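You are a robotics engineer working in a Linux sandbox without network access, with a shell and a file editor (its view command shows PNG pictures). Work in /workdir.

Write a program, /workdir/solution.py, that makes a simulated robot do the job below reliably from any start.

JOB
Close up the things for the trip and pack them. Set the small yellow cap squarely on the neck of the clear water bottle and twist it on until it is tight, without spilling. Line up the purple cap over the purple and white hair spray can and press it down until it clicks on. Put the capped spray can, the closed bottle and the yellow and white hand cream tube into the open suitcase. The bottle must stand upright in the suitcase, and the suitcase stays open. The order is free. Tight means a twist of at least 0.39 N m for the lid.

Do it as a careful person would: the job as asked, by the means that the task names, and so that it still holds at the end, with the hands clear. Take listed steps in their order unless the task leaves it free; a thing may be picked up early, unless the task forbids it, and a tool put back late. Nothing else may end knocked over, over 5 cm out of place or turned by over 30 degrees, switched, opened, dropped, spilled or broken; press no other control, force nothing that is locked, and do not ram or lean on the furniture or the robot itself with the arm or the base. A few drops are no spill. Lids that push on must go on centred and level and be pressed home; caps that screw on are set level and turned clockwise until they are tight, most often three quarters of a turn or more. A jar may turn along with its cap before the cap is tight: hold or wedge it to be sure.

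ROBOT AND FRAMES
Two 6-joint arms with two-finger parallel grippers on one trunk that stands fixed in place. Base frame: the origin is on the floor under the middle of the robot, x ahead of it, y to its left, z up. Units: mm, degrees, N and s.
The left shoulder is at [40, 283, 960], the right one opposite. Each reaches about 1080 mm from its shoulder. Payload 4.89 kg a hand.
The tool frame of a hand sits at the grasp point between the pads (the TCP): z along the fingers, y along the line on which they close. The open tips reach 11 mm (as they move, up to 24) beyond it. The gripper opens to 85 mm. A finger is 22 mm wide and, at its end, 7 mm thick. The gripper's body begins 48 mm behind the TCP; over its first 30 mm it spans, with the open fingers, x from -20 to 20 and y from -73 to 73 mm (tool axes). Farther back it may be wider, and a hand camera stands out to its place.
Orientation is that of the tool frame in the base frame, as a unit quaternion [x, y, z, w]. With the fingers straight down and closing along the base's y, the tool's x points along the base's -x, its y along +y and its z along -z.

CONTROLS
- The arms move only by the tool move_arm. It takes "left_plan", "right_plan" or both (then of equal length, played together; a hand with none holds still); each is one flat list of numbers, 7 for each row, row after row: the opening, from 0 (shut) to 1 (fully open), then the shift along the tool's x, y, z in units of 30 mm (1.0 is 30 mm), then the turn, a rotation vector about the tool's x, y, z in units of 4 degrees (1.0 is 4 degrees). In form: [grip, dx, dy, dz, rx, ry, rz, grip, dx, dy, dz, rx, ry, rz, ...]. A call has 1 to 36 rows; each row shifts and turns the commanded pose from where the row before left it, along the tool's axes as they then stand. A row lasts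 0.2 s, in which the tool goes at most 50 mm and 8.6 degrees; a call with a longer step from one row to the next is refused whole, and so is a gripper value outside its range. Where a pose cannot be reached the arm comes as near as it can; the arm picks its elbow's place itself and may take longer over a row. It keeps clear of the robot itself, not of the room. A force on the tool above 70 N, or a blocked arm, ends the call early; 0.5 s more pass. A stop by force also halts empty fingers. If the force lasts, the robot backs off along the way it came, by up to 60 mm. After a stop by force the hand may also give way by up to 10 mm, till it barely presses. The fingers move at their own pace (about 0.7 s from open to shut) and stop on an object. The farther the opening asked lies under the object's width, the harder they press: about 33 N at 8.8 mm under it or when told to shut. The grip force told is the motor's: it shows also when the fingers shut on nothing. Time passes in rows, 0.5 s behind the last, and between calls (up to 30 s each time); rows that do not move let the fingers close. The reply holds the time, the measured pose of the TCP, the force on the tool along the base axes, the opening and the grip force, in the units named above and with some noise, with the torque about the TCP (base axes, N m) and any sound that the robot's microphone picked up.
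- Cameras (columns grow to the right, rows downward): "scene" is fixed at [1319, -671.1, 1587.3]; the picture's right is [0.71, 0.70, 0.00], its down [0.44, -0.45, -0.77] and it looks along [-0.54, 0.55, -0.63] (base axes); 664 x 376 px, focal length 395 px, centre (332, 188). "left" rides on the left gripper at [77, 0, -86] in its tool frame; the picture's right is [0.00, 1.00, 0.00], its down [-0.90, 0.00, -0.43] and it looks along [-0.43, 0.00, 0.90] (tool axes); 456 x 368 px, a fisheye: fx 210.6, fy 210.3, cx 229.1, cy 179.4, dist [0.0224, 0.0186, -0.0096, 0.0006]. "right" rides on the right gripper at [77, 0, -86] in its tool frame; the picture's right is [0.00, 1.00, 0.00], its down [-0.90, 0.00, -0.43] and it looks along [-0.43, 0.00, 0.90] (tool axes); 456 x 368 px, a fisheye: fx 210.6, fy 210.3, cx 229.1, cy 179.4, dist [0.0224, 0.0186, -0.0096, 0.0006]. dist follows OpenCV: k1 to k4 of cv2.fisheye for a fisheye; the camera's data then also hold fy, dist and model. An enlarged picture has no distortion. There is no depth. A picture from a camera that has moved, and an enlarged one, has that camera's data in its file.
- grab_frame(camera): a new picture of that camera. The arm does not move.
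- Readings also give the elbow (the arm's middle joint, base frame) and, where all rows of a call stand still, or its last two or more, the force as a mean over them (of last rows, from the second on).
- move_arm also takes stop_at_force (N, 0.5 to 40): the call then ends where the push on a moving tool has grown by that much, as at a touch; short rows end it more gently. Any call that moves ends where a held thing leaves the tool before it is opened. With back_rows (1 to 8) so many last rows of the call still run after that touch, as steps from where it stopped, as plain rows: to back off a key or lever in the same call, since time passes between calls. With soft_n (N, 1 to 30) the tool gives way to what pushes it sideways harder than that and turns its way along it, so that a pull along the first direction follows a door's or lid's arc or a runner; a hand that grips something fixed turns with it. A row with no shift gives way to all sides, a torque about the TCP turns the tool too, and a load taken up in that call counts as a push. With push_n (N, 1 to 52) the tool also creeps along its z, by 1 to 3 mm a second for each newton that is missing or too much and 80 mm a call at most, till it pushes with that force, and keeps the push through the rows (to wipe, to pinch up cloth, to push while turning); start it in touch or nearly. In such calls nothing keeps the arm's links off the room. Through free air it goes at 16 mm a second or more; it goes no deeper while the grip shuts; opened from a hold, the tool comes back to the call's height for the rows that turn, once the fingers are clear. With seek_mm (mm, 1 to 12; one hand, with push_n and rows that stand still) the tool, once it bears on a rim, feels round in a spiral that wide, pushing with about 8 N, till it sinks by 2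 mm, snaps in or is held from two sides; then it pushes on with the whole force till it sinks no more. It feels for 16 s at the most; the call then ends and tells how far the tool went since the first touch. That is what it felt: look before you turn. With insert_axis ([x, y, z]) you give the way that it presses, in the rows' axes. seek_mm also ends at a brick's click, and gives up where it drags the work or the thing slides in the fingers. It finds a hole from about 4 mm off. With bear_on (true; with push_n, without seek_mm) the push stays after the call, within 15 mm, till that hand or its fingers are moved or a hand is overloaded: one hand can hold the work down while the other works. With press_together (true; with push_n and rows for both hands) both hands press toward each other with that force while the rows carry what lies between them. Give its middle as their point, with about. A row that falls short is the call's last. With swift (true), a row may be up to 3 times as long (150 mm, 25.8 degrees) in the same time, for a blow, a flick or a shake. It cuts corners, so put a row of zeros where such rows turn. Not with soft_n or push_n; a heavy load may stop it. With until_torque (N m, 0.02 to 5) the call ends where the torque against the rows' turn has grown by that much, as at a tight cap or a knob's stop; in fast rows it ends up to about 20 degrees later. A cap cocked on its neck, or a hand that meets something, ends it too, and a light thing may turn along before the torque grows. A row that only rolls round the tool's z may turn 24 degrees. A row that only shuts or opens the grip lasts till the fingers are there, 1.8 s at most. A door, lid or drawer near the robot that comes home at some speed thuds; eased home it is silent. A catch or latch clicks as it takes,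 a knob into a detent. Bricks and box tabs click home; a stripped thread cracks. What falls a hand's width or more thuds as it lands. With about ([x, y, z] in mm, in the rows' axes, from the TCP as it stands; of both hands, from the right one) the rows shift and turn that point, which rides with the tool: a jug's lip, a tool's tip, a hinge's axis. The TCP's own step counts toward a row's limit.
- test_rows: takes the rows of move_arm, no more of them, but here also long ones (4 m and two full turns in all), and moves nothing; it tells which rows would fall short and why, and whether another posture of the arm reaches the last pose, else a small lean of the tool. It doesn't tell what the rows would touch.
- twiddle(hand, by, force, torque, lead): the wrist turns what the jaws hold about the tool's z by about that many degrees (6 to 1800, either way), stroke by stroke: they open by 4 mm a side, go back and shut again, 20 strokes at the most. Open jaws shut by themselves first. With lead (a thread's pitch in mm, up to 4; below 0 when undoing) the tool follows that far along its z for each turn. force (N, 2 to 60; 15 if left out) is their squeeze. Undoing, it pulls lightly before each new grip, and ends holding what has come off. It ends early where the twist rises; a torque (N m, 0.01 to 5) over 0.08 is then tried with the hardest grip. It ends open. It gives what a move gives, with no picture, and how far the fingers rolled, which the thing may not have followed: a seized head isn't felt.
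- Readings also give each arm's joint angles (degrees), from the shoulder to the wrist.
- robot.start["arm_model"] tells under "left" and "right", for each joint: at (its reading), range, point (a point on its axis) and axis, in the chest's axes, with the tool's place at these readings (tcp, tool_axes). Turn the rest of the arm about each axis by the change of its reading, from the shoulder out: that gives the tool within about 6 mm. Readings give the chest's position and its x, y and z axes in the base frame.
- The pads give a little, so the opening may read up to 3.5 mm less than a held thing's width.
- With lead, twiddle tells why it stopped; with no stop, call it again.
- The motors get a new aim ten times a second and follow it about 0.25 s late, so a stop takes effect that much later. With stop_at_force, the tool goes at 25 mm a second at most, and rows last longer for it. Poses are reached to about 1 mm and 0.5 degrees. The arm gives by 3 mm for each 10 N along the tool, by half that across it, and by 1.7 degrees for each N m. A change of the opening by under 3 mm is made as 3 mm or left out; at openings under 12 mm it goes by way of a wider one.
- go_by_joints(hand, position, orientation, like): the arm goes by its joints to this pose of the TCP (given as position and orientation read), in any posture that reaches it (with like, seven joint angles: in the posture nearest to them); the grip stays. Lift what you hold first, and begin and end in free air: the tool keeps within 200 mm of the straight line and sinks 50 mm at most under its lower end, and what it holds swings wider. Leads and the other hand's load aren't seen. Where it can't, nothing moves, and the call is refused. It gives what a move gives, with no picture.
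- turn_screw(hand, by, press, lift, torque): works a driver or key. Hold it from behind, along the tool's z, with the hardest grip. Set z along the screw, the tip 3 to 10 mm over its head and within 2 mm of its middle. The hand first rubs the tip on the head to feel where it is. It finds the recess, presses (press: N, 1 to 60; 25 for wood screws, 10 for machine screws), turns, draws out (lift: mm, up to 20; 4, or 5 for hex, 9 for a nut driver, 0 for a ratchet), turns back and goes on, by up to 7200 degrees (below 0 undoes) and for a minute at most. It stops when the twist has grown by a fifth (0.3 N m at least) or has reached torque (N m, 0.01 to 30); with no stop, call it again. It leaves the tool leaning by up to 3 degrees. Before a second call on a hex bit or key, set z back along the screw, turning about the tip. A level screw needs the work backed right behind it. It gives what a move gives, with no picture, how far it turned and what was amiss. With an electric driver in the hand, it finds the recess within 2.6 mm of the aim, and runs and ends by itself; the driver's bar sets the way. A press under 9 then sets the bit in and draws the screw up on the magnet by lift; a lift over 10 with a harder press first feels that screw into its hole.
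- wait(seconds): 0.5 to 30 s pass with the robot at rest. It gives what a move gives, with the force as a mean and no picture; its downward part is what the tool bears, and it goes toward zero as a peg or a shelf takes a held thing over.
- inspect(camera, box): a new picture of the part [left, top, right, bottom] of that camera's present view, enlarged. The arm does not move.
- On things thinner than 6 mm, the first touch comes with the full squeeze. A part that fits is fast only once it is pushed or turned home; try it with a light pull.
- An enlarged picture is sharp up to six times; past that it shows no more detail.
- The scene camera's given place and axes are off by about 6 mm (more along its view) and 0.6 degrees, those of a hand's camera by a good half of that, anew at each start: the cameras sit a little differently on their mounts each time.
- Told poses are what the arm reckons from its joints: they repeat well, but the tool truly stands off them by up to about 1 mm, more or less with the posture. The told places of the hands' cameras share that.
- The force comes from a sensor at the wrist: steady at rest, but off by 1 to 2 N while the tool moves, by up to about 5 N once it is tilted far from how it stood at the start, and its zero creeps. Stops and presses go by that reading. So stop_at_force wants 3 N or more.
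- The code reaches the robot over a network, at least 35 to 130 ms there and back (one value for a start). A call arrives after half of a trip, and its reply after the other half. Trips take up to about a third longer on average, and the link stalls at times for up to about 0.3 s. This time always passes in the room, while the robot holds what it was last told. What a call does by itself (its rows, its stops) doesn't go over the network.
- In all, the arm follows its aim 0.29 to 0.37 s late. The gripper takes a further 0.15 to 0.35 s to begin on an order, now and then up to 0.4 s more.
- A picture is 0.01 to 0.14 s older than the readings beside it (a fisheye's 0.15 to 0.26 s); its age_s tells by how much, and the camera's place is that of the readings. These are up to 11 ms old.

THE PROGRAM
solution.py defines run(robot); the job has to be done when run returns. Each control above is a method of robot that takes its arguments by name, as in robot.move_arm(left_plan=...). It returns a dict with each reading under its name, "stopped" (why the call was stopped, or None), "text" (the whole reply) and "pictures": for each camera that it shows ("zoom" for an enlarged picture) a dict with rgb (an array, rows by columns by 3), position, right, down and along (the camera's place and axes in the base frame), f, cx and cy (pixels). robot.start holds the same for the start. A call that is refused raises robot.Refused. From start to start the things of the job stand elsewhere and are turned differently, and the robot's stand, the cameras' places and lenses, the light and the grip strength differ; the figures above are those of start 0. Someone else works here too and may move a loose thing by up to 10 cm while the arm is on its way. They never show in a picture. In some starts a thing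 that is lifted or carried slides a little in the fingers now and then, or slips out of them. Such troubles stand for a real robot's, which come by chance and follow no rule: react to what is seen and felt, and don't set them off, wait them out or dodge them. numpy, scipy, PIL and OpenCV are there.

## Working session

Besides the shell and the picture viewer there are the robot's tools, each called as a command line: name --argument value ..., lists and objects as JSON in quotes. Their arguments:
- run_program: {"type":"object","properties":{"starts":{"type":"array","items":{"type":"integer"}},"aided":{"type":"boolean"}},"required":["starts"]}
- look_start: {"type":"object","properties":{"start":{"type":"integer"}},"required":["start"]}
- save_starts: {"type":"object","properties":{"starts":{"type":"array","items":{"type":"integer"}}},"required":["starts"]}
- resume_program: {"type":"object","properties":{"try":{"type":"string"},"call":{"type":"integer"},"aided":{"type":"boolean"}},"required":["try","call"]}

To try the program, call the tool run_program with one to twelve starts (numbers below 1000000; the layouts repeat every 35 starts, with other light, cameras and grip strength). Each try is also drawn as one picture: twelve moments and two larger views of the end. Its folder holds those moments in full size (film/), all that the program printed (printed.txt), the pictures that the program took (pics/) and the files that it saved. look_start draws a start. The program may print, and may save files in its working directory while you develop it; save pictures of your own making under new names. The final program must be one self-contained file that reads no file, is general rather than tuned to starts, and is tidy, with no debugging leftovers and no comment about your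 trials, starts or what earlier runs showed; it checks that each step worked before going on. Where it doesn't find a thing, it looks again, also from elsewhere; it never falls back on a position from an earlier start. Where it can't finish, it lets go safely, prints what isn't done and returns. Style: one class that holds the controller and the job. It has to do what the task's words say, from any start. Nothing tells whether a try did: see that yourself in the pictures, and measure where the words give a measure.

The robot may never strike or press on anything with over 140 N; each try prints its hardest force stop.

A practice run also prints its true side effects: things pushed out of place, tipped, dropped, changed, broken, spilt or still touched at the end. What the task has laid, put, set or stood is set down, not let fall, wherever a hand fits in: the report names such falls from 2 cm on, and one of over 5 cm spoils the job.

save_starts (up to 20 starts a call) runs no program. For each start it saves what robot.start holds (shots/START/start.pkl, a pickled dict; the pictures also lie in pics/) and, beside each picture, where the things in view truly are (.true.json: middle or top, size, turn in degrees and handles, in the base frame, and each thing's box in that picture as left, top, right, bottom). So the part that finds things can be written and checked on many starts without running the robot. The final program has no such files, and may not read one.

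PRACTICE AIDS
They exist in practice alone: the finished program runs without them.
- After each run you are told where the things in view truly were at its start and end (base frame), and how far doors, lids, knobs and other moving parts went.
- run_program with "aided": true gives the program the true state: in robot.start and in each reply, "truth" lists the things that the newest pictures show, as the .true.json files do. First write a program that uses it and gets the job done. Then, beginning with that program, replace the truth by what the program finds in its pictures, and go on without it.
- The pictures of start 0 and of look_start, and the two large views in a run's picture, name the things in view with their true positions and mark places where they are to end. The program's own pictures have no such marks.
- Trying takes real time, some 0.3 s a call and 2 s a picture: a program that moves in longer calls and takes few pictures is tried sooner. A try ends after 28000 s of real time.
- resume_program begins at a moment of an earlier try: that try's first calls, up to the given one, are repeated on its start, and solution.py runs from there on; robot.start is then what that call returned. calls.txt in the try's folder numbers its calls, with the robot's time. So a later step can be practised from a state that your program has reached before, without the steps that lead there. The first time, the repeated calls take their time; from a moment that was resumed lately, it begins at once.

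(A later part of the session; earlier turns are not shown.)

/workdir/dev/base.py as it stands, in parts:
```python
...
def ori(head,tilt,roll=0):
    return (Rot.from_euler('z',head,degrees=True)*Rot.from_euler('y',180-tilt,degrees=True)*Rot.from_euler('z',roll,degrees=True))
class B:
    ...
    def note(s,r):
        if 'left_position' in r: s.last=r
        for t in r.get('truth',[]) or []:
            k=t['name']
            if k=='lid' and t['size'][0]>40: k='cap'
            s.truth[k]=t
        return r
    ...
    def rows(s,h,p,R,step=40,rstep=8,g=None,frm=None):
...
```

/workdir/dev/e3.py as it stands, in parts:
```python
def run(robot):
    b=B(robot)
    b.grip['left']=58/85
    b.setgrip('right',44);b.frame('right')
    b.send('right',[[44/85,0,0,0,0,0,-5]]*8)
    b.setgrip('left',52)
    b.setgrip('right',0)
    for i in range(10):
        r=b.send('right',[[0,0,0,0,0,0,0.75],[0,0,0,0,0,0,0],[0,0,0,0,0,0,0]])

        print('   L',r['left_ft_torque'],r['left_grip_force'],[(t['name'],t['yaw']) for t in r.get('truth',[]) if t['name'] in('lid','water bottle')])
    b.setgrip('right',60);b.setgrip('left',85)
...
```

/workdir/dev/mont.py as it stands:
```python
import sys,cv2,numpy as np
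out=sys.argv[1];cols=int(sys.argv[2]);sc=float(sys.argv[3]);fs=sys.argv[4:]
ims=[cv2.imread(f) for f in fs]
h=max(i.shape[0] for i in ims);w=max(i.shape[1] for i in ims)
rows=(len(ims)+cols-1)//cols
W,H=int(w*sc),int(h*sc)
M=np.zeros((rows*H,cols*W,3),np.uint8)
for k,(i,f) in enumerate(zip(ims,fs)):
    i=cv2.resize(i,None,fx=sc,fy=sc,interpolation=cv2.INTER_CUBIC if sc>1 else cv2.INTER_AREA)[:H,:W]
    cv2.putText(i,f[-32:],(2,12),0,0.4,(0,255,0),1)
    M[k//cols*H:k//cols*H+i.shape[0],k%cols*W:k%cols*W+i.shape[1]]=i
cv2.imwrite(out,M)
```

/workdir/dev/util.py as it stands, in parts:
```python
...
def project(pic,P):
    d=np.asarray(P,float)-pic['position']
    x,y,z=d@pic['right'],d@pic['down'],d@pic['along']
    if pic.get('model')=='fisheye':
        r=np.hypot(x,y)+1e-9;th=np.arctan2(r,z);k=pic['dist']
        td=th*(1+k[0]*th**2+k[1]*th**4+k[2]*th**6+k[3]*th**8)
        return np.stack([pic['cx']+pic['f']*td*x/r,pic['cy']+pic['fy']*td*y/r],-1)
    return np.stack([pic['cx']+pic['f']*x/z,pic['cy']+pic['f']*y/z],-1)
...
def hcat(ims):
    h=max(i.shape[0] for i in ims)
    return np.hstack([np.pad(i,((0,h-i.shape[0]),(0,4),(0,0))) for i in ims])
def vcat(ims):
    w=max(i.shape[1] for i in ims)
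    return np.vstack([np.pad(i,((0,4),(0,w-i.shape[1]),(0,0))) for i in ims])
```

resume_program --try "runs/005_start0" --call 48 --aided true

```text
start 0: the program crashed; ended at 70 s after 6 calls; force stops 0; side effects: water bottle is still touched; water bottle/cap is still touched; picture: runs/006_start0/film.png
truly, at the start (base frame, mm): water bottle middle [717.0, -141.0, 886.0], turned 151.0 degrees; hair spray can middle [696.0, 76.0, 857.0], turned -143.0 degrees; weekend case top [1100.0, -250.0, 786.0], turned 0.0 degrees; hand cream tube middle [755.0, 448.0, 850.0], turned -97.0 degrees; hair spray button middle [696.0, 76.0, 931.0], slid to -0.0 (shut 0.0, open 3.0); lid middle [740.0, -280.0, 786.0], turned 0.0 degrees
truly, at the end (base frame, mm): water bottle middle [716.0, -141.0, 886.0], turned 142.0 degrees; hair spray can middle [696.0, 76.0, 857.0], turned -143.0 degrees; weekend case top [1100.0, -250.0, 786.0], turned 0.0 degrees; hand cream tube middle [755.0, 448.0, 850.0], turned -97.0 degrees; lid middle [716.0, -141.0, 990.0], turned -151.0 degrees; lid middle [760.0, -20.0, 801.0], turned 0.0 degrees; left hasp middle [894.0, -90.0, 873.0], turned to 100.0 degrees (shut 0.0, open 100.0); hair spray button middle [696.0, 76.0, 931.0], slid to -0.0 (shut 0.0, open 3.0); right hasp middle [894.0, -410.0, 873.0], turned to 100.0 degrees (shut 0.0, open 100.0); right table drawer middle [880.0, -350.0, 664.0], slid to -0.0 (shut 0.0, open 340.0); weekend case middle [1076.0, -250.0, 842.0], turned 0.0 degrees; wash bag middle [800.0, -530.0, 822.0]
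truly, parts that move: hair spray button slides from 0 (shut) to 3 (open) mm: -0 at the start, -0 to -0 on the way, -0 at the end; right hasp turns from 0 (shut) to 100 (open) degrees: 100 at the start, 100 to 100 on the way, 100 at the end; left hasp turns from 0 (shut) to 100 (open) degrees: 100 at the start, 100 to 100 on the way, 100 at the end; right table drawer slides from 0 (shut) to 340 (open) mm: -0 at the start, -0 to -0 on the way, -0 at the end
t=62.9 r p=[716.6, -141.1, 1007.9] F=[0.4, 0.2, 0.0] T=[-0.03, 0.05, 0.0] w=43.9 g=0.1 q7=161.7 
t=65.2 r p=[716.9, -141.3, 1004.2] F=[-0.1, 0.6, -0.4] T=[-0.08, -0.01, 0.01] w=44.5 g=0.0 q7=2.1 
t=66.5 l p=[717.7, -141.0, 874.6] F=[0.4, -1.3, 0.6] T=[0.27, 0.01, 0.3] w=61.2 g=29.0 q7=-0.6 
t=68.3 r p=[716.9, -141.2, 1004.2] F=[-0.4, 1.1, -0.1] T=[-0.04, -0.04, -0.03] w=31.1 g=33.1 q7=2.3 
t=69.6 r p=[716.7, -141.2, 1004.2] F=[-0.2, 0.3, -0.3] T=[-0.11, 0.08, 0.52] w=31.1 g=33.3 q7=5.2 
Traceback (most recent call last):
  File "solution.py", line 79, in run
    print('   L',r['left_ft_torque'],r['left_grip_force'],[(t['name'],t['yaw']) for t in r['truth'] if t['name'] in('lid','water bottle')])
                 ~^^^^^^^^^^^^^^^^^^
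KeyError: 'left_ft_torque'
```

```bash
cd /workdir; sed -i "s/^        r=b.note(robot.grab_frame(camera='scene'))$//; s/,\[(t\['name'\],t\['yaw'\]) for t in r\['truth'\] if t\['name'\] in('lid','water bottle')\])/,[(t['name'],t['yaw']) for t in r.get('truth',[]) if t['name'] in('lid','water bottle')])/; s/range(14)/range(10)/; s/\[\[0,0,0,0,0,0,1\],/[[0,0,0,0,0,0,0.75],/" dev/e3.py; sed -i "s/^    b.setgrip('right',44)/    b.setgrip('right',44);b.frame('right')/" dev/e3.py; cat dev/base.py dev/e3.py > solution.py
```

```text
(no output)
```

resume_program --try "runs/005_start0" --call 48 --aided true

```text
start 0: the program ran to its end; ended at 121 s after 48 calls; force stops 0; side effects: none; picture: runs/007_start0/film.png
truly, at the start (base frame, mm): water bottle middle [717.0, -141.0, 886.0], turned 151.0 degrees; hair spray can middle [696.0, 76.0, 857.0], turned -143.0 degrees; weekend case top [1100.0, -250.0, 786.0], turned 0.0 degrees; hand cream tube middle [755.0, 448.0, 850.0], turned -97.0 degrees; hair spray button middle [696.0, 76.0, 931.0], slid to -0.0 (shut 0.0, open 3.0); lid middle [740.0, -280.0, 786.0], turned 0.0 degrees
truly, at the end (base frame, mm): water bottle middle [715.0, -140.0, 886.0], turned 132.0 degrees; hair spray can middle [699.0, 75.0, 857.0], turned -143.0 degrees; weekend case top [1100.0, -250.0, 786.0], turned 0.0 degrees; hand cream tube middle [755.0, 448.0, 850.0], turned -97.0 degrees; lid middle [699.0, 75.0, 924.0], turned 0.0 degrees; lid middle [715.0, -140.0, 990.0], turned -169.0 degrees; left hasp middle [894.0, -90.0, 873.0], turned to 100.0 degrees (shut 0.0, open 100.0)
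truly, parts that move: hair spray button slides from 0 (shut) to 3 (open) mm: -0 at the start, -0 to -0 on the way, -0 at the end; left hasp turns from 0 (shut) to 100 (open) degrees: 100 at the start, 100 to 100 on the way, 100 at the end; right hasp turns from 0 (shut) to 100 (open) degrees: 100 at the start, 100 to 100 on the way, 100 at the end; right table drawer slides from 0 (shut) to 340 (open) mm: -0 at the start, -0 to -0 on the way, -0 at the end
.8, -1.7, -0.5] T=[0.21, -0.06, 0.29] w=85.1 g=0.0 q7=-0.5 
t=89.1 l p=[500.8, 200.4, 1100.5] F=[0.3, -0.8, -1.0] T=[0.14, -0.03, 0.11] w=85.1 g=0.0 q7=11.9 
t=90.2 r p=[716.8, -141.2, 1064.3] F=[0.1, 0.0, -0.1] T=[0.01, 0.01, -0.01] w=70.0 g=0.0 q7=32.3 
t=92.8 r p=[759.2, -19.6, 1050.0] F=[0.0, 0.2, -0.2] T=[-0.03, -0.01, -0.02] w=70.0 g=0.0 q7=110.1 
t=94.6 r p=[760.2, -19.6, 824.6] F=[0.7, 0.3, 0.2] T=[-0.04, 0.1, 0.01] w=70.0 g=0.0 q7=110.0 
t=96.5 r p=[760.2, -19.6, 825.1] F=[0.5, 0.3, 1.1] T=[-0.04, 0.07, 0.01] w=45.5 g=32.2 q7=109.9 
t=98.2 r p=[759.5, -19.2, 1009.5] F=[0.3, 0.7, -0.6] T=[-0.1, 0.04, -0.02] w=45.5 g=32.2 q7=110.5 
t=99.4 r p=[698.1, 75.5, 1010.1] F=[0.1, 0.1, 0.6] T=[0.01, 0.0, -0.01] w=45.5 g=32.2 q7=118.6 
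t=100.7 r p=[697.6, 76.3, 970.3] F=[-0.1, 0.7, 0.3] T=[-0.09, 0.0, 0.0] w=47.5 g=32.7 q7=118.0 
t=104.2 r p=[698.0, 76.0, 948.7] F=[0.4, 0.0, 1.3] T=[0.01, 0.0, 0.0] w=48.1 g=32.7 q7=118.1 STOP
    ["stopped in row 15 (right hand): the force on the tool changed by as much as was asked; the commanded pose now lies on the row's line, as far along as the tool got"]
t=105.3 r p=[698.1, 76.0, 948.6] F=[0.5, 0.2, 2.9] T=[-0.03, 0.02, 0.0] w=48.1 g=32.9 q7=118.1 
t=106.3 r p=[698.2, 76.0, 948.5] F=[0.0, -0.5, 6.7] T=[0.04, 0.05, 0.0] w=48.1 g=32.6 q7=118.1 
t=107.4 r p=[698.3, 76.1, 948.5] F=[-0.3, -0.4, 8.2] T=[0.02, 0.03, 0.0] w=48.1 g=32.6 q7=118.1 
t=108.5 r p=[698.5, 76.2, 948.4] F=[0.0, -0.8, 11.7] T=[0.0, 0.13, 0.01] w=48.1 g=33.3 q7=118.1 
t=109.5 r p=[698.5, 76.5, 948.0] F=[-0.6, -0.9, 13.7] T=[-0.07, 0.1, 0.0] w=48.1 g=32.4 q7=118.1 
t=110.6 r p=[698.8, 75.9, 947.2] F=[0.0, -1.5, 15.2] T=[-0.08, 0.17, 0.01] w=48.1 g=32.8 q7=118.0 
    ['heard: snap']
t=111.7 r p=[698.8, 76.1, 947.2] F=[-0.2, -2.4, 17.2] T=[-0.08, 0.14, 0.01] w=48.1 g=33.5 q7=118.1 
t=112.7 r p=[698.8, 76.2, 946.7] F=[-0.7, -3.0, 19.7] T=[-0.11, 0.12, 0.0] w=48.1 g=32.9 q7=118.1 
t=113.8 r p=[698.7, 76.5, 946.0] F=[-1.3, -2.7, 20.1] T=[-0.14, 0.04, 0.0] w=48.1 g=32.6 q7=118.1 
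t=114.8 r p=[698.5, 76.4, 944.6] F=[-1.2, -3.1, 20.8] T=[-0.08, 0.1, 0.02] w=48.1 g=32.1 q7=118.1 
t=115.9 r p=[698.5, 76.4, 943.5] F=[1.8, -0.7, 21.0] T=[-0.11, 0.11, 0.01] w=48.1 g=32.6 q7=118.1 
t=117.0 r p=[698.6, 76.3, 941.4] F=[0.1, 0.6, 21.1] T=[-0.05, 0.05, 0.01] w=48.1 g=33.1 q7=118.1 
t=119.3 r p=[698.5, 76.2, 941.4] F=[-0.2, 0.0, 0.5] T=[0.02, -0.03, 0.01] w=70.0 g=0.0 q7=118.1 
t=120.3 r p=[698.6, 76.4, 990.5] F=[0.2, 0.2, -0.2] T=[-0.03, 0.03, -0.02] w=70.0 g=0.1 q7=118.6
```

```bash
cd /workdir; R=runs/007_start0; cut -c1-200 $R/printed.txt | head -n 27; python3 dev/mont.py view/a.png 3 0.8 $R/00[2-9]*.png
```

```text
t=62.9 r p=[716.6, -141.1, 1007.9] F=[0.4, 0.2, 0.0] T=[-0.03, 0.05, 0.0] w=43.9 g=0.1 q7=161.7 
t=65.3 r p=[717.0, -141.5, 1004.2] F=[0.2, 1.3, -0.2] T=[-0.18, 0.02, 0.0] w=44.5 g=0.2 q7=2.1 
t=66.6 l p=[717.7, -141.0, 874.7] F=[0.5, -1.2, 0.4] T=[0.23, -0.01, 0.3] w=61.2 g=28.9 q7=-0.6 
t=68.6 r p=[717.0, -141.4, 1004.3] F=[-0.1, 1.5, 0.3] T=[-0.09, 0.02, -0.02] w=31.1 g=32.7 q7=2.3 
t=69.9 r p=[716.8, -141.4, 1004.3] F=[-0.3, 0.4, 0.5] T=[-0.13, 0.04, 0.51] w=31.1 g=32.8 q7=4.2 
   L [0.25, 0.16, -0.25] 29.1 [('water bottle', 142.0), ('lid', -150.0), ('lid', 0.0)]
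t=71.1 r p=[716.6, -141.3, 1004.2] F=[-0.8, -0.1, 0.4] T=[0.01, -0.03, 0.53] w=31.1 g=33.1 q7=7.2 
   L [0.17, 0.08, -0.26] 28.8 [('water bottle', 141.0), ('lid', -152.0), ('lid', 0.0)]
t=72.4 r p=[716.5, -140.7, 1004.2] F=[-1.0, 1.0, -0.1] T=[-0.09, -0.05, 0.5] w=31.1 g=32.7 q7=10.2 
   L [0.25, 0.2, -0.27] 27.8 [('water bottle', 140.0), ('lid', -154.0), ('lid', 0.0)]
t=73.7 r p=[716.8, -140.8, 1004.2] F=[-1.0, 1.6, 0.5] T=[0.0, 0.02, 0.51] w=31.1 g=33.3 q7=13.3 
   L [0.26, 0.14, -0.19] 28.0 [('water bottle', 139.0), ('lid', -156.0), ('lid', 0.0)]
t=74.9 r p=[716.6, -140.6, 1004.4] F=[-2.4, 2.0, 0.4] T=[0.1, 0.09, 0.41] w=31.1 g=32.7 q7=16.3 
   L [0.27, 0.07, -0.14] 25.8 [('water bottle', 136.0), ('lid', -159.0), ('lid', 0.0)]
t=76.2 r p=[716.8, -140.9, 1004.4] F=[-1.6, 1.6, 0.8] T=[0.13, 0.18, 0.37] w=31.1 g=32.5 q7=19.2 
   L [0.36, -0.05, -0.01] 24.6 [('water bottle', 134.0), ('lid', -162.0), ('lid', 0.0)]
t=77.4 r p=[716.7, -141.1, 1004.3] F=[-2.0, 1.2, 0.3] T=[0.07, 0.05, 0.67] w=30.8 g=32.8 q7=22.1 
   L [0.34, 0.07, -0.35] 24.1 [('water bottle', 132.0), ('lid', -164.0), ('lid', 0.0)]
t=78.7 r p=[717.0, -141.2, 1004.3] F=[-2.1, 1.0, -0.4] T=[0.03, 0.0, 0.7] w=30.8 g=32.5 q7=24.7 
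   L [0.32, 0.08, -0.37] 24.1 [('water bottle', 132.0), ('lid', -167.0), ('lid', 0.0)]
t=80.0 r p=[717.0, -140.5, 1004.2] F=[-2.6, -0.5, 0.0] T=[-0.13, 0.0, 0.66] w=30.8 g=32.2 q7=28.1 
   L [0.25, 0.12, -0.33] 24.8 [('water bottle', 132.0), ('lid', -170.0), ('lid', 0.0)]
t=81.2 r p=[717.0, -141.1, 1004.0] F=[-2.3, 0.8, 0.1] T=[-0.12, 0.13, 0.76] w=30.8 g=33.2 q7=30.8 
   L [0.24, 0.05, -0.48] 24.2 [('water bottle', 131.0), ('lid', -171.0), ('lid', 0.0)]
t=82.5 r p=[717.1, -141.1, 1004.0] F=[0.2, 0.4, -0.5] T=[-0.05, 0.02, 0.0] w=59.9 g=0.2 q7=32.3 
t=84.0 l p=[717.9, -141.0, 874.7] F=[0.1, -1.5, 0.4] T=[0.24, -0.02, 0.31] w=85.1 g=0.0 q7=-0.5 
t=85.0 r p=[717.0, -141.3, 1063.8] F=[0.2, 0.5, -0.1] T=[-0.06, 0.02, -0.02] w=59.9 g=0.0 q7=32.3 
```

View /workdir/view/a.png

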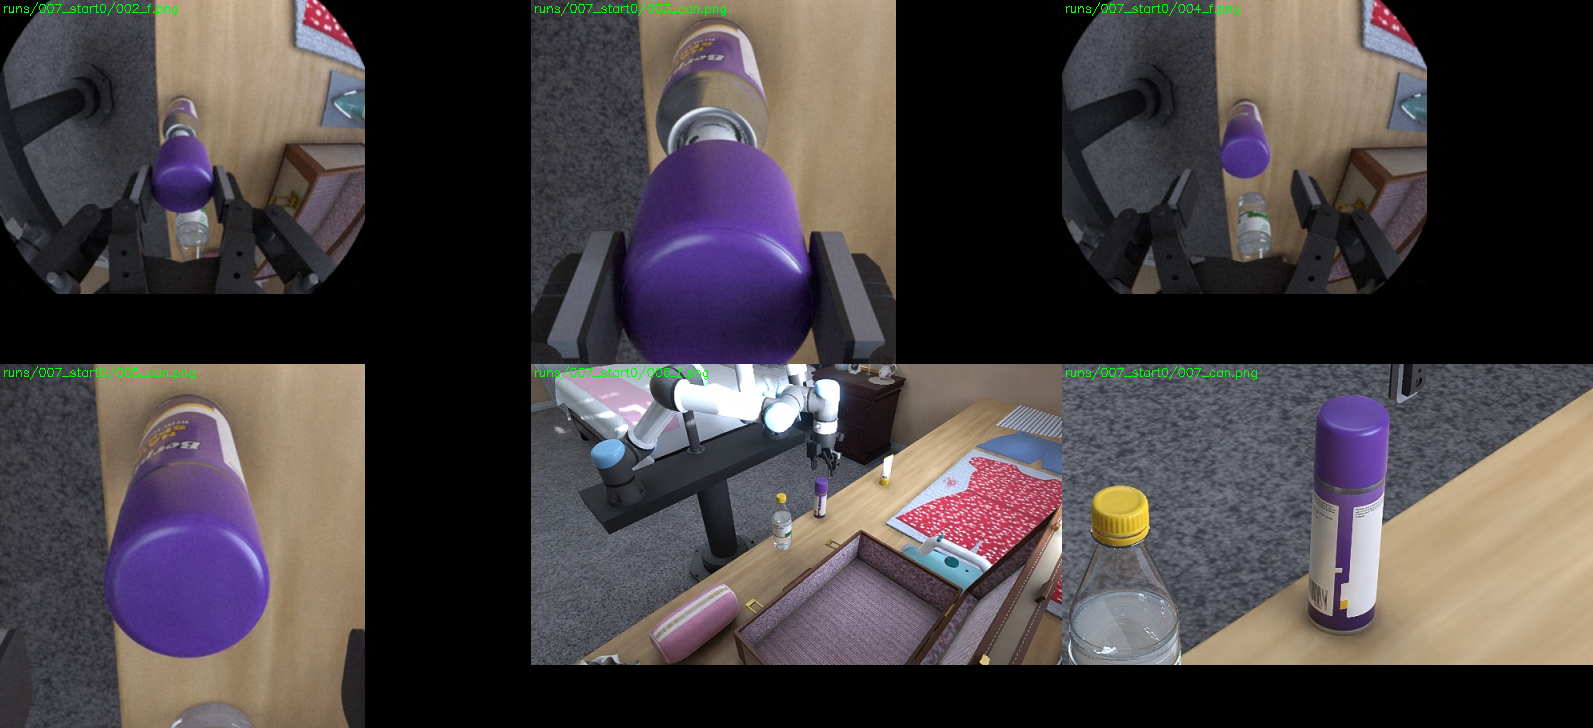

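```bash
cd /workdir
cat > dev/kin_test.py <<'E'
import sys;sys.path.insert(0,'dev')
from util import *
def axes(P):
    h,t=np.radians(P[...,3]),np.radians(P[...,4])
    ch,sh,ct,st=np.cos(h),np.sin(h),np.cos(t),np.sin(t)
    return (np.stack([-ct*ch,-ct*sh,-st],-1),np.stack([-sh,ch,0*h],-1),np.stack([st*ch,st*sh,-ct],-1))
def hand_balls(w):
    h=w/2;tip=np.interp(w,[0,32,48,60,85],[23.5,23.2,21,18.7,10.5])
    B=[]
    for s in(-1,1):
        B+=[(0,s*(h+3),tip-11,11),(0,s*(h+6),tip-30,13),(0,s*(h+13),tip-50,17),(0,s*(h*.8+20),tip-72,20),(0,s*20,-70,22)]
    B+=[(0,0,z,r) for z,r in((-105,40),(-140,42),(-175,42),(-210,42),(-242,45),(-265,42))]
    B+=[(82,0,-94,22),(55,0,-112,20),(-45,0,-118,20)]
    return np.array(B)
def arm(P,s,w):
    x,y,z=axes(P);base=np.array([60,-420*s,960.])
    W=P[...,:3]-242*z;d=W-base;r=np.hypot(d[...,0],d[...,1])
    phi=np.arctan2(d[...,1],d[...,0])-s*np.arcsin(134/r)
    f=np.stack([np.cos(phi),np.sin(phi),0*phi],-1);l=np.stack([-np.sin(phi),np.cos(phi),0*phi],-1)
    u=np.cross(z,l);u/=np.linalg.norm(u,axis=-1,keepdims=True)
    V=d-99.7*u;rho=(V*f).sum(-1);h=V[...,2]
    q4=np.arccos((rho**2+h**2-425**2-392.2**2)/(2*425*392.2));q2=np.arctan2(rho,h)-np.arctan2(392.2*np.sin(q4),425+392.2*np.cos(q4))
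    q5=q2+q4+np.arctan2(u[...,2],(u*f).sum(-1));q6=np.arccos(s*(z*l).sum(-1));q7=s*np.arctan2((np.cross(-u,x)*z).sum(-1),(-u*x).sum(-1))
    print(np.degrees([s*phi,q2,q4,q5,q6,q7]).round(1))
    up=np.array([0,0,1.]);E=base+425*(np.sin(q2)*f+np.cos(q2)*up);V=base+rho*f+h*up;l=l*s
    B=[(*(base+(E-base)*k+138*l),56) for k in np.linspace(0,1,7)]+[(*(E+(V-E)*k+7*l),60 if k==0 else 44) for k in np.linspace(0,1,8)]
    B+=[(*(E+70*l),62),(*(E+150*l),62),(*(V-12*l),46),(*(V+65*l),44),(*(V+134*l),46),(*(V+134*l-20*u),44),(*(V+134*l+50*u),42)]
    H=hand_balls(w);B+=[(*(P[:3]+a*x+b*y+c*z),r) for a,b,c,r in H]
    return np.array(B)
ims=[]
for n,box in((14,(60,0,300,190)),(6,(140,0,330,140)),(22,(120,0,310,160)),(10,(0,0,330,376)),(7,(0,0,400,200))):
    st=pickle.load(open(f'shots/{n}/start.pkl','rb'));pic=st['pictures']['scene'];k=3 if n not in(10,7) else 2
    im=cv2.resize(pic['rgb'][...,::-1],None,fx=k,fy=k,interpolation=cv2.INTER_CUBIC);im=(255*(im/255.)**.6).astype(np.uint8)
    for h,s in(('left',-1),('right',1)):
        B=arm(np.array([*st[h+'_position'],0,0.]),s,85);print(st[h+'_joint angles'])
        for b in B:
            d=(b[:3]-pic['position'])@pic['along']
            if d>50:
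                u=(project(pic,b[:3])+.5)*k;cv2.circle(im,(int(u[0]),int(u[1])),int(b[3]/d*pic['f']*k),(0,255,0),1)
    ims.append(im[box[1]*k:box[3]*k,box[0]*k:box[2]*k])
cv2.imwrite('view/a.png',vcat([hcat(ims[:3]),hcat(ims[3:])]))
E
python3 dev/kin_test.py | head -4
```

```text
[15.1 -7.1 83.8 76.7 90.  15.1]
[15.1, -7.1, 0.0, 83.8, 76.6, 90.0, 15.1]
[ 3.2 -5.4 83.7 78.4 90.   3.2]
[3.2, -5.4, 0.0, 83.8, 78.4, 90.0, 3.2]
```

View /workdir/view/a.png

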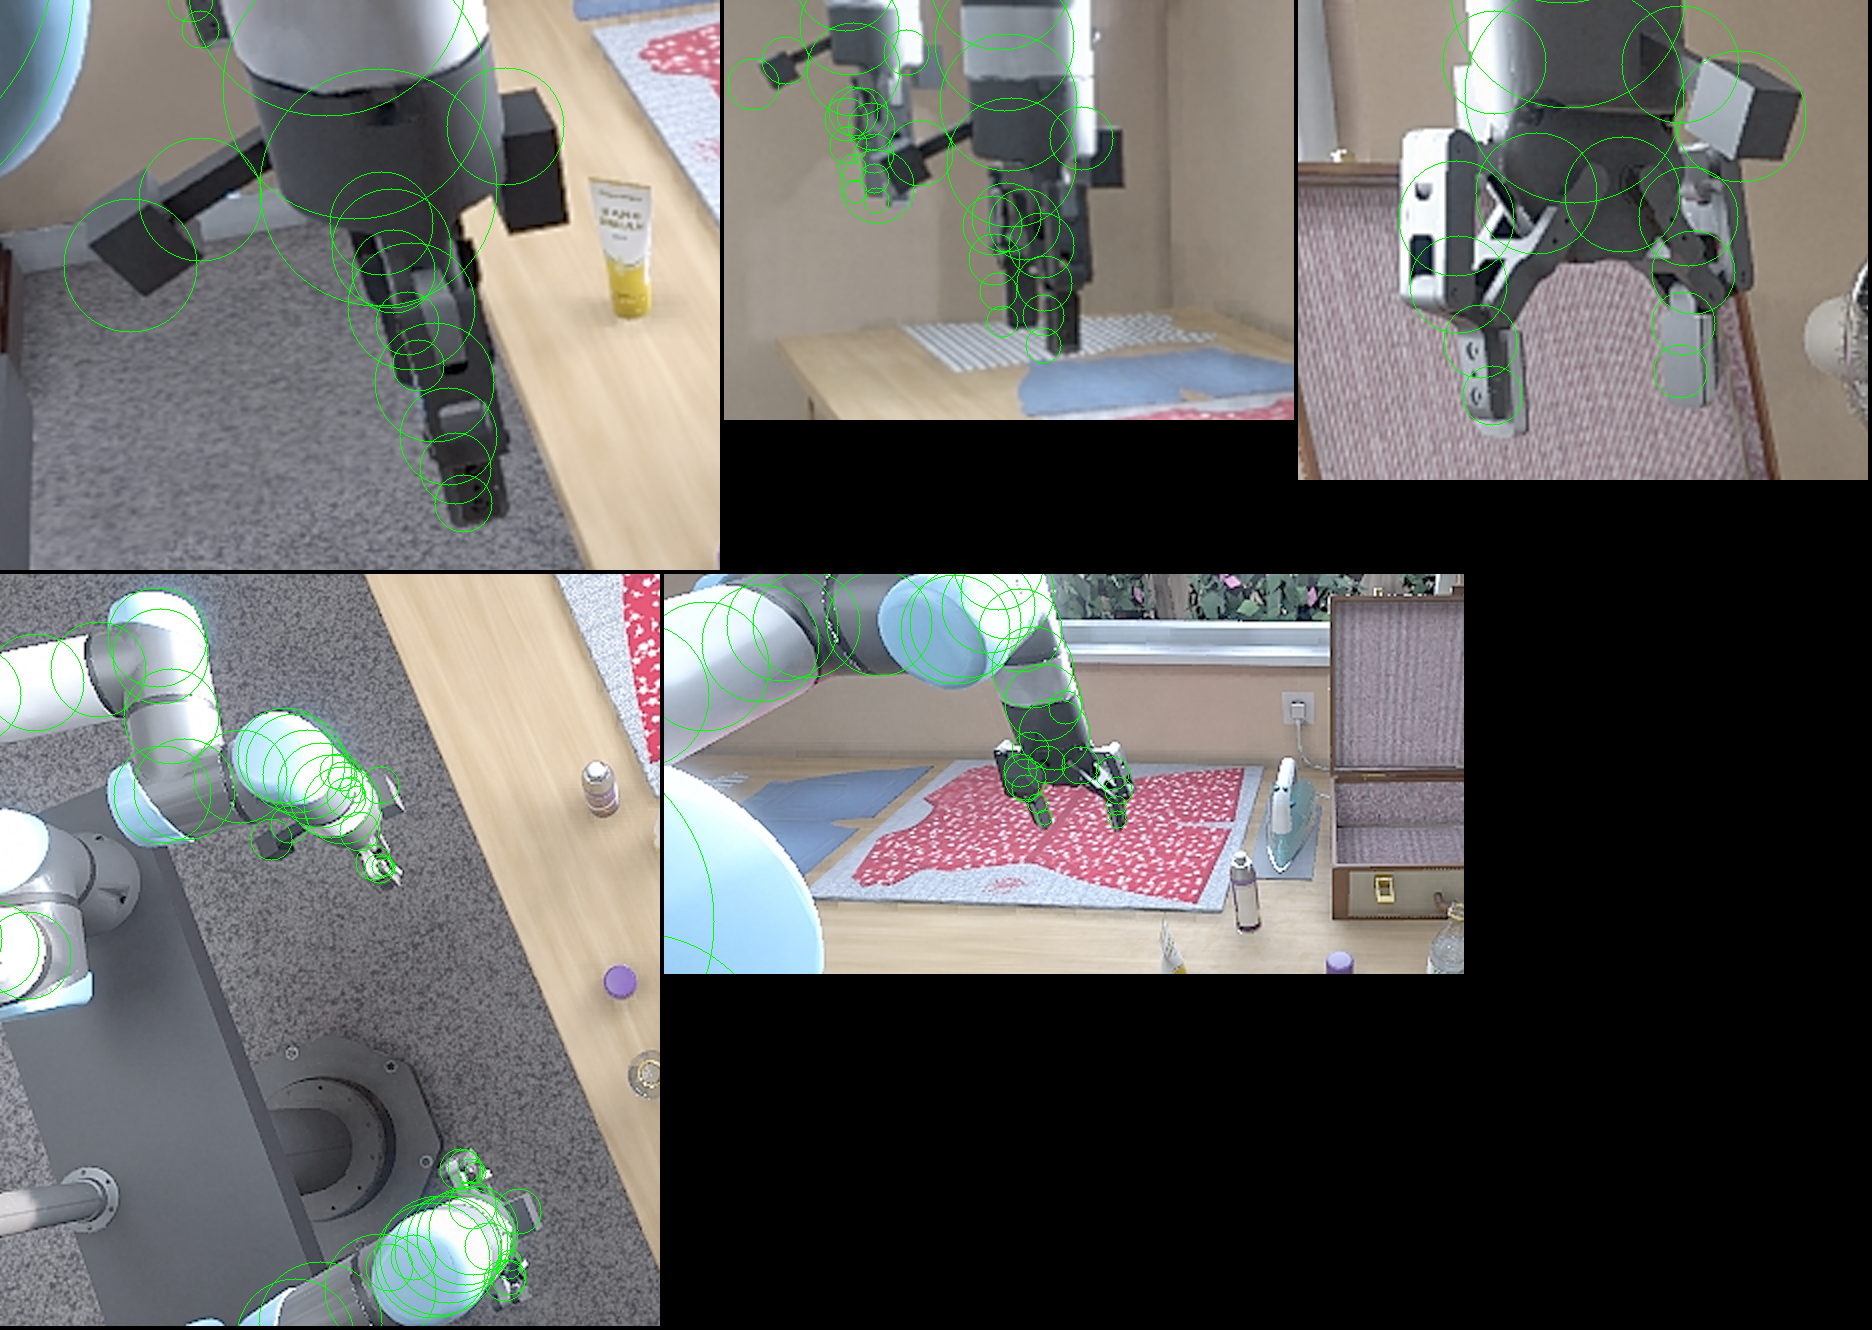

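```bash
cd /workdir; cat > dev/e4.py <<'E'
def run(robot):
    b=B(robot)
    pics=[dict(p) for p in robot.start['pictures'].values()]
    def two(pl,pr):
        a=b.rows('left',*pl);c=b.rows('right',*pr);n=max(len(a),len(c))
        a+=[[1,0,0,0,0,0,0]]*(n-len(a));c+=[[1,0,0,0,0,0,0]]*(n-len(c))
        b.note(robot.move_arm(left_plan=[float(v) for r in a for v in r],right_plan=[float(v) for r in c for v in r]))
    out=[]
    def shot(cam,box=None):
        r=b.note(robot.grab_frame(camera=cam) if box is None else robot.inspect(camera=cam,box=box))
        out.append((cam,dict(r['pictures'][cam if box is None else 'zoom']),{k:v for k,v in b.last.items() if k not in('pictures','truth')}))
    two(([480,380,1220],ori(-25,30)),([480,-380,1220],ori(20,30)))
    for c in('left','right'):
        shot(c);shot(c,[60,20,250,210]);shot(c,[210,20,400,210])
    shot('scene')
    two(([500,140,1160],ori(5,28)),([500,-140,1160],ori(-5,28)))
    for c in('left','right'):
        shot(c);shot(c,[60,20,250,210]);shot(c,[210,20,400,210])
    pickle.dump((out,b.truth),open('survey.pkl','wb'))
E
cat dev/base.py dev/e4.py > solution.py
```

```text
(no output)
```

run_program --starts '[4,8,9,20]' --aided true

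```text
start 4: the program ran to its end; ended at 5 s after 15 calls; force stops 0; side effects: none; picture: runs/008_start4/film.png
truly, at the start (base frame, mm): water bottle middle [631.0, -147.0, 886.0], turned 178.0 degrees; hair spray can middle [822.0, 227.0, 857.0], turned -165.0 degrees; weekend case top [995.0, -280.0, 786.0], turned 179.0 degrees; hand cream tube middle [638.0, 80.0, 850.0], turned -62.0 degrees; case lid middle [756.0, -276.0, 1062.0], turned to 102.0 degrees (shut 0.0, open 102.0); hair spray button middle [822.0, 227.0, 931.0], slid to -0.0 (shut 0.0, open 3.0); lid middle [690.0, -280.0, 786.0], turned 0.0 degrees
truly, at the end (base frame, mm): water bottle middle [631.0, -147.0, 886.0], turned 178.0 degrees; hair spray can middle [822.0, 227.0, 857.0], turned -165.0 degrees; weekend case top [995.0, -280.0, 786.0], turned 179.0 degrees; hand cream tube middle [638.0, 80.0, 850.0], turned -62.0 degrees; case lid middle [756.0, -276.0, 1062.0], turned to 102.0 degrees (shut 0.0, open 102.0); hair spray button middle [822.0, 227.0, 931.0], slid to -0.0 (shut 0.0, open 3.0); lid middle [710.0, -20.0, 801.0], turned 0.0 degrees; lid middle [690.0, -280.0, 786.0], turned 0.0 degrees
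truly, parts that move: case lid turns from 0 (shut) to 102 (open) degrees: 102 at the start, 102 to 102 on the way, 102 at the end; hair spray button slides from 0 (shut) to 3 (open) mm: -0 at the start, -0 to -0 on the way, -0 at the end

start 8: the program ran to its end; ended at 5 s after 15 calls; force stops 0; side effects: none; picture: runs/008_start8/film.png
truly, at the start (base frame, mm): water bottle middle [809.0, -286.0, 886.0], turned 72.0 degrees; hair spray can middle [683.0, -80.0, 857.0], turned 40.0 degrees; weekend case top [1100.0, -250.0, 786.0], turned 0.0 degrees; hand cream tube middle [781.0, 441.0, 850.0], turned -98.0 degrees; hair spray button middle [683.0, -80.0, 931.0], slid to -0.0 (shut 0.0, open 3.0); lid middle [740.0, -280.0, 786.0], turned 0.0 degrees; right hasp middle [894.0, -410.0, 873.0], turned to 100.0 degrees (shut 0.0, open 100.0); wash bag middle [800.0, -530.0, 822.0]
truly, at the end (base frame, mm): water bottle middle [809.0, -286.0, 886.0], turned 72.0 degrees; hair spray can middle [683.0, -80.0, 857.0], turned 40.0 degrees; weekend case top [1100.0, -250.0, 786.0], turned 0.0 degrees; hand cream tube middle [781.0, 441.0, 850.0], turned -98.0 degrees; hair spray button middle [683.0, -80.0, 931.0], slid to -0.0 (shut 0.0, open 3.0)
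truly, parts that move: hair spray button slides from 0 (shut) to 3 (open) mm: -0 at the start, -0 to -0 on the way, -0 at the end; right hasp turns from 0 (shut) to 100 (open) degrees: 100 at the start, 100 to 100 on the way, 100 at the end

start 9: the program ran to its end; ended at 5 s after 15 calls; force stops 0; side effects: none; picture: runs/008_start9/film.png
truly, at the start (base frame, mm): water bottle middle [748.0, -209.0, 886.0], turned 12.0 degrees; hair spray can middle [949.0, 142.0, 857.0], turned 126.0 degrees; weekend case top [1100.0, -250.0, 786.0], turned 0.0 degrees; hand cream tube middle [782.0, 184.0, 850.0], turned -159.0 degrees
truly, at the end (base frame, mm): water bottle middle [748.0, -209.0, 886.0], turned 12.0 degrees; hair spray can middle [949.0, 142.0, 857.0], turned 126.0 degrees; weekend case top [1100.0, -250.0, 786.0], turned 0.0 degrees; hand cream tube middle [782.0, 184.0, 850.0], turned -159.0 degrees

start 20: the program ran to its end; ended at 6 s after 15 calls; force stops 0; side effects: none; picture: runs/008_start20/film.png
truly, at the start (base frame, mm): water bottle middle [728.0, -391.0, 886.0], turned -20.0 degrees; hair spray can middle [766.0, -1.0, 857.0], turned 39.0 degrees; weekend case top [1000.0, -300.0, 786.0], turned 0.0 degrees; hand cream tube middle [709.0, 295.0, 850.0], turned 47.0 degrees; right hasp middle [794.0, -460.0, 873.0], turned to 100.0 degrees (shut 0.0, open 100.0); hair spray button middle [766.0, -1.0, 931.0], slid to -0.0 (shut 0.0, open 3.0); wash bag middle [700.0, -580.0, 822.0]; lid middle [640.0, -330.0, 786.0], turned 0.0 degrees
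truly, at the end (base frame, mm): water bottle middle [728.0, -391.0, 886.0], turned -20.0 degrees; hair spray can middle [766.0, -1.0, 857.0], turned 39.0 degrees; weekend case top [1000.0, -300.0, 786.0], turned 0.0 degrees; hand cream tube middle [709.0, 295.0, 850.0], turned 47.0 degrees; hair spray button middle [766.0, -1.0, 931.0], slid to -0.0 (shut 0.0, open 3.0); lid middle [660.0, -70.0, 801.0], turned 0.0 degrees; left hasp middle [794.0, -140.0, 873.0], turned to 100.0 degrees (shut 0.0, open 100.0); lid middle [640.0, -330.0, 786.0], turned 0.0 degrees
truly, parts that move: right hasp turns from 0 (shut) to 100 (open) degrees: 100 at the start, 100 to 100 on the way, 100 at the end; hair spray button slides from 0 (shut) to 3 (open) mm: -0 at the start, -0 to -0 on the way, -0 at the end; left hasp turns from 0 (shut) to 100 (open) degrees: 100 at the start, 100 to 100 on the way, 100 at the end
```

```bash
cd /workdir; ls runs; R=$(ls -d runs/*_start4 | tail -1); python3 dev/mont.py view/a.png 4 1 $(ls $R/pics/*.png | grep -v 000_ | grep -v scene)
```

```text
002_start1
004_start0
005_start0
006_start0
007_start0
008_start20
008_start4
008_start8
008_start9
```

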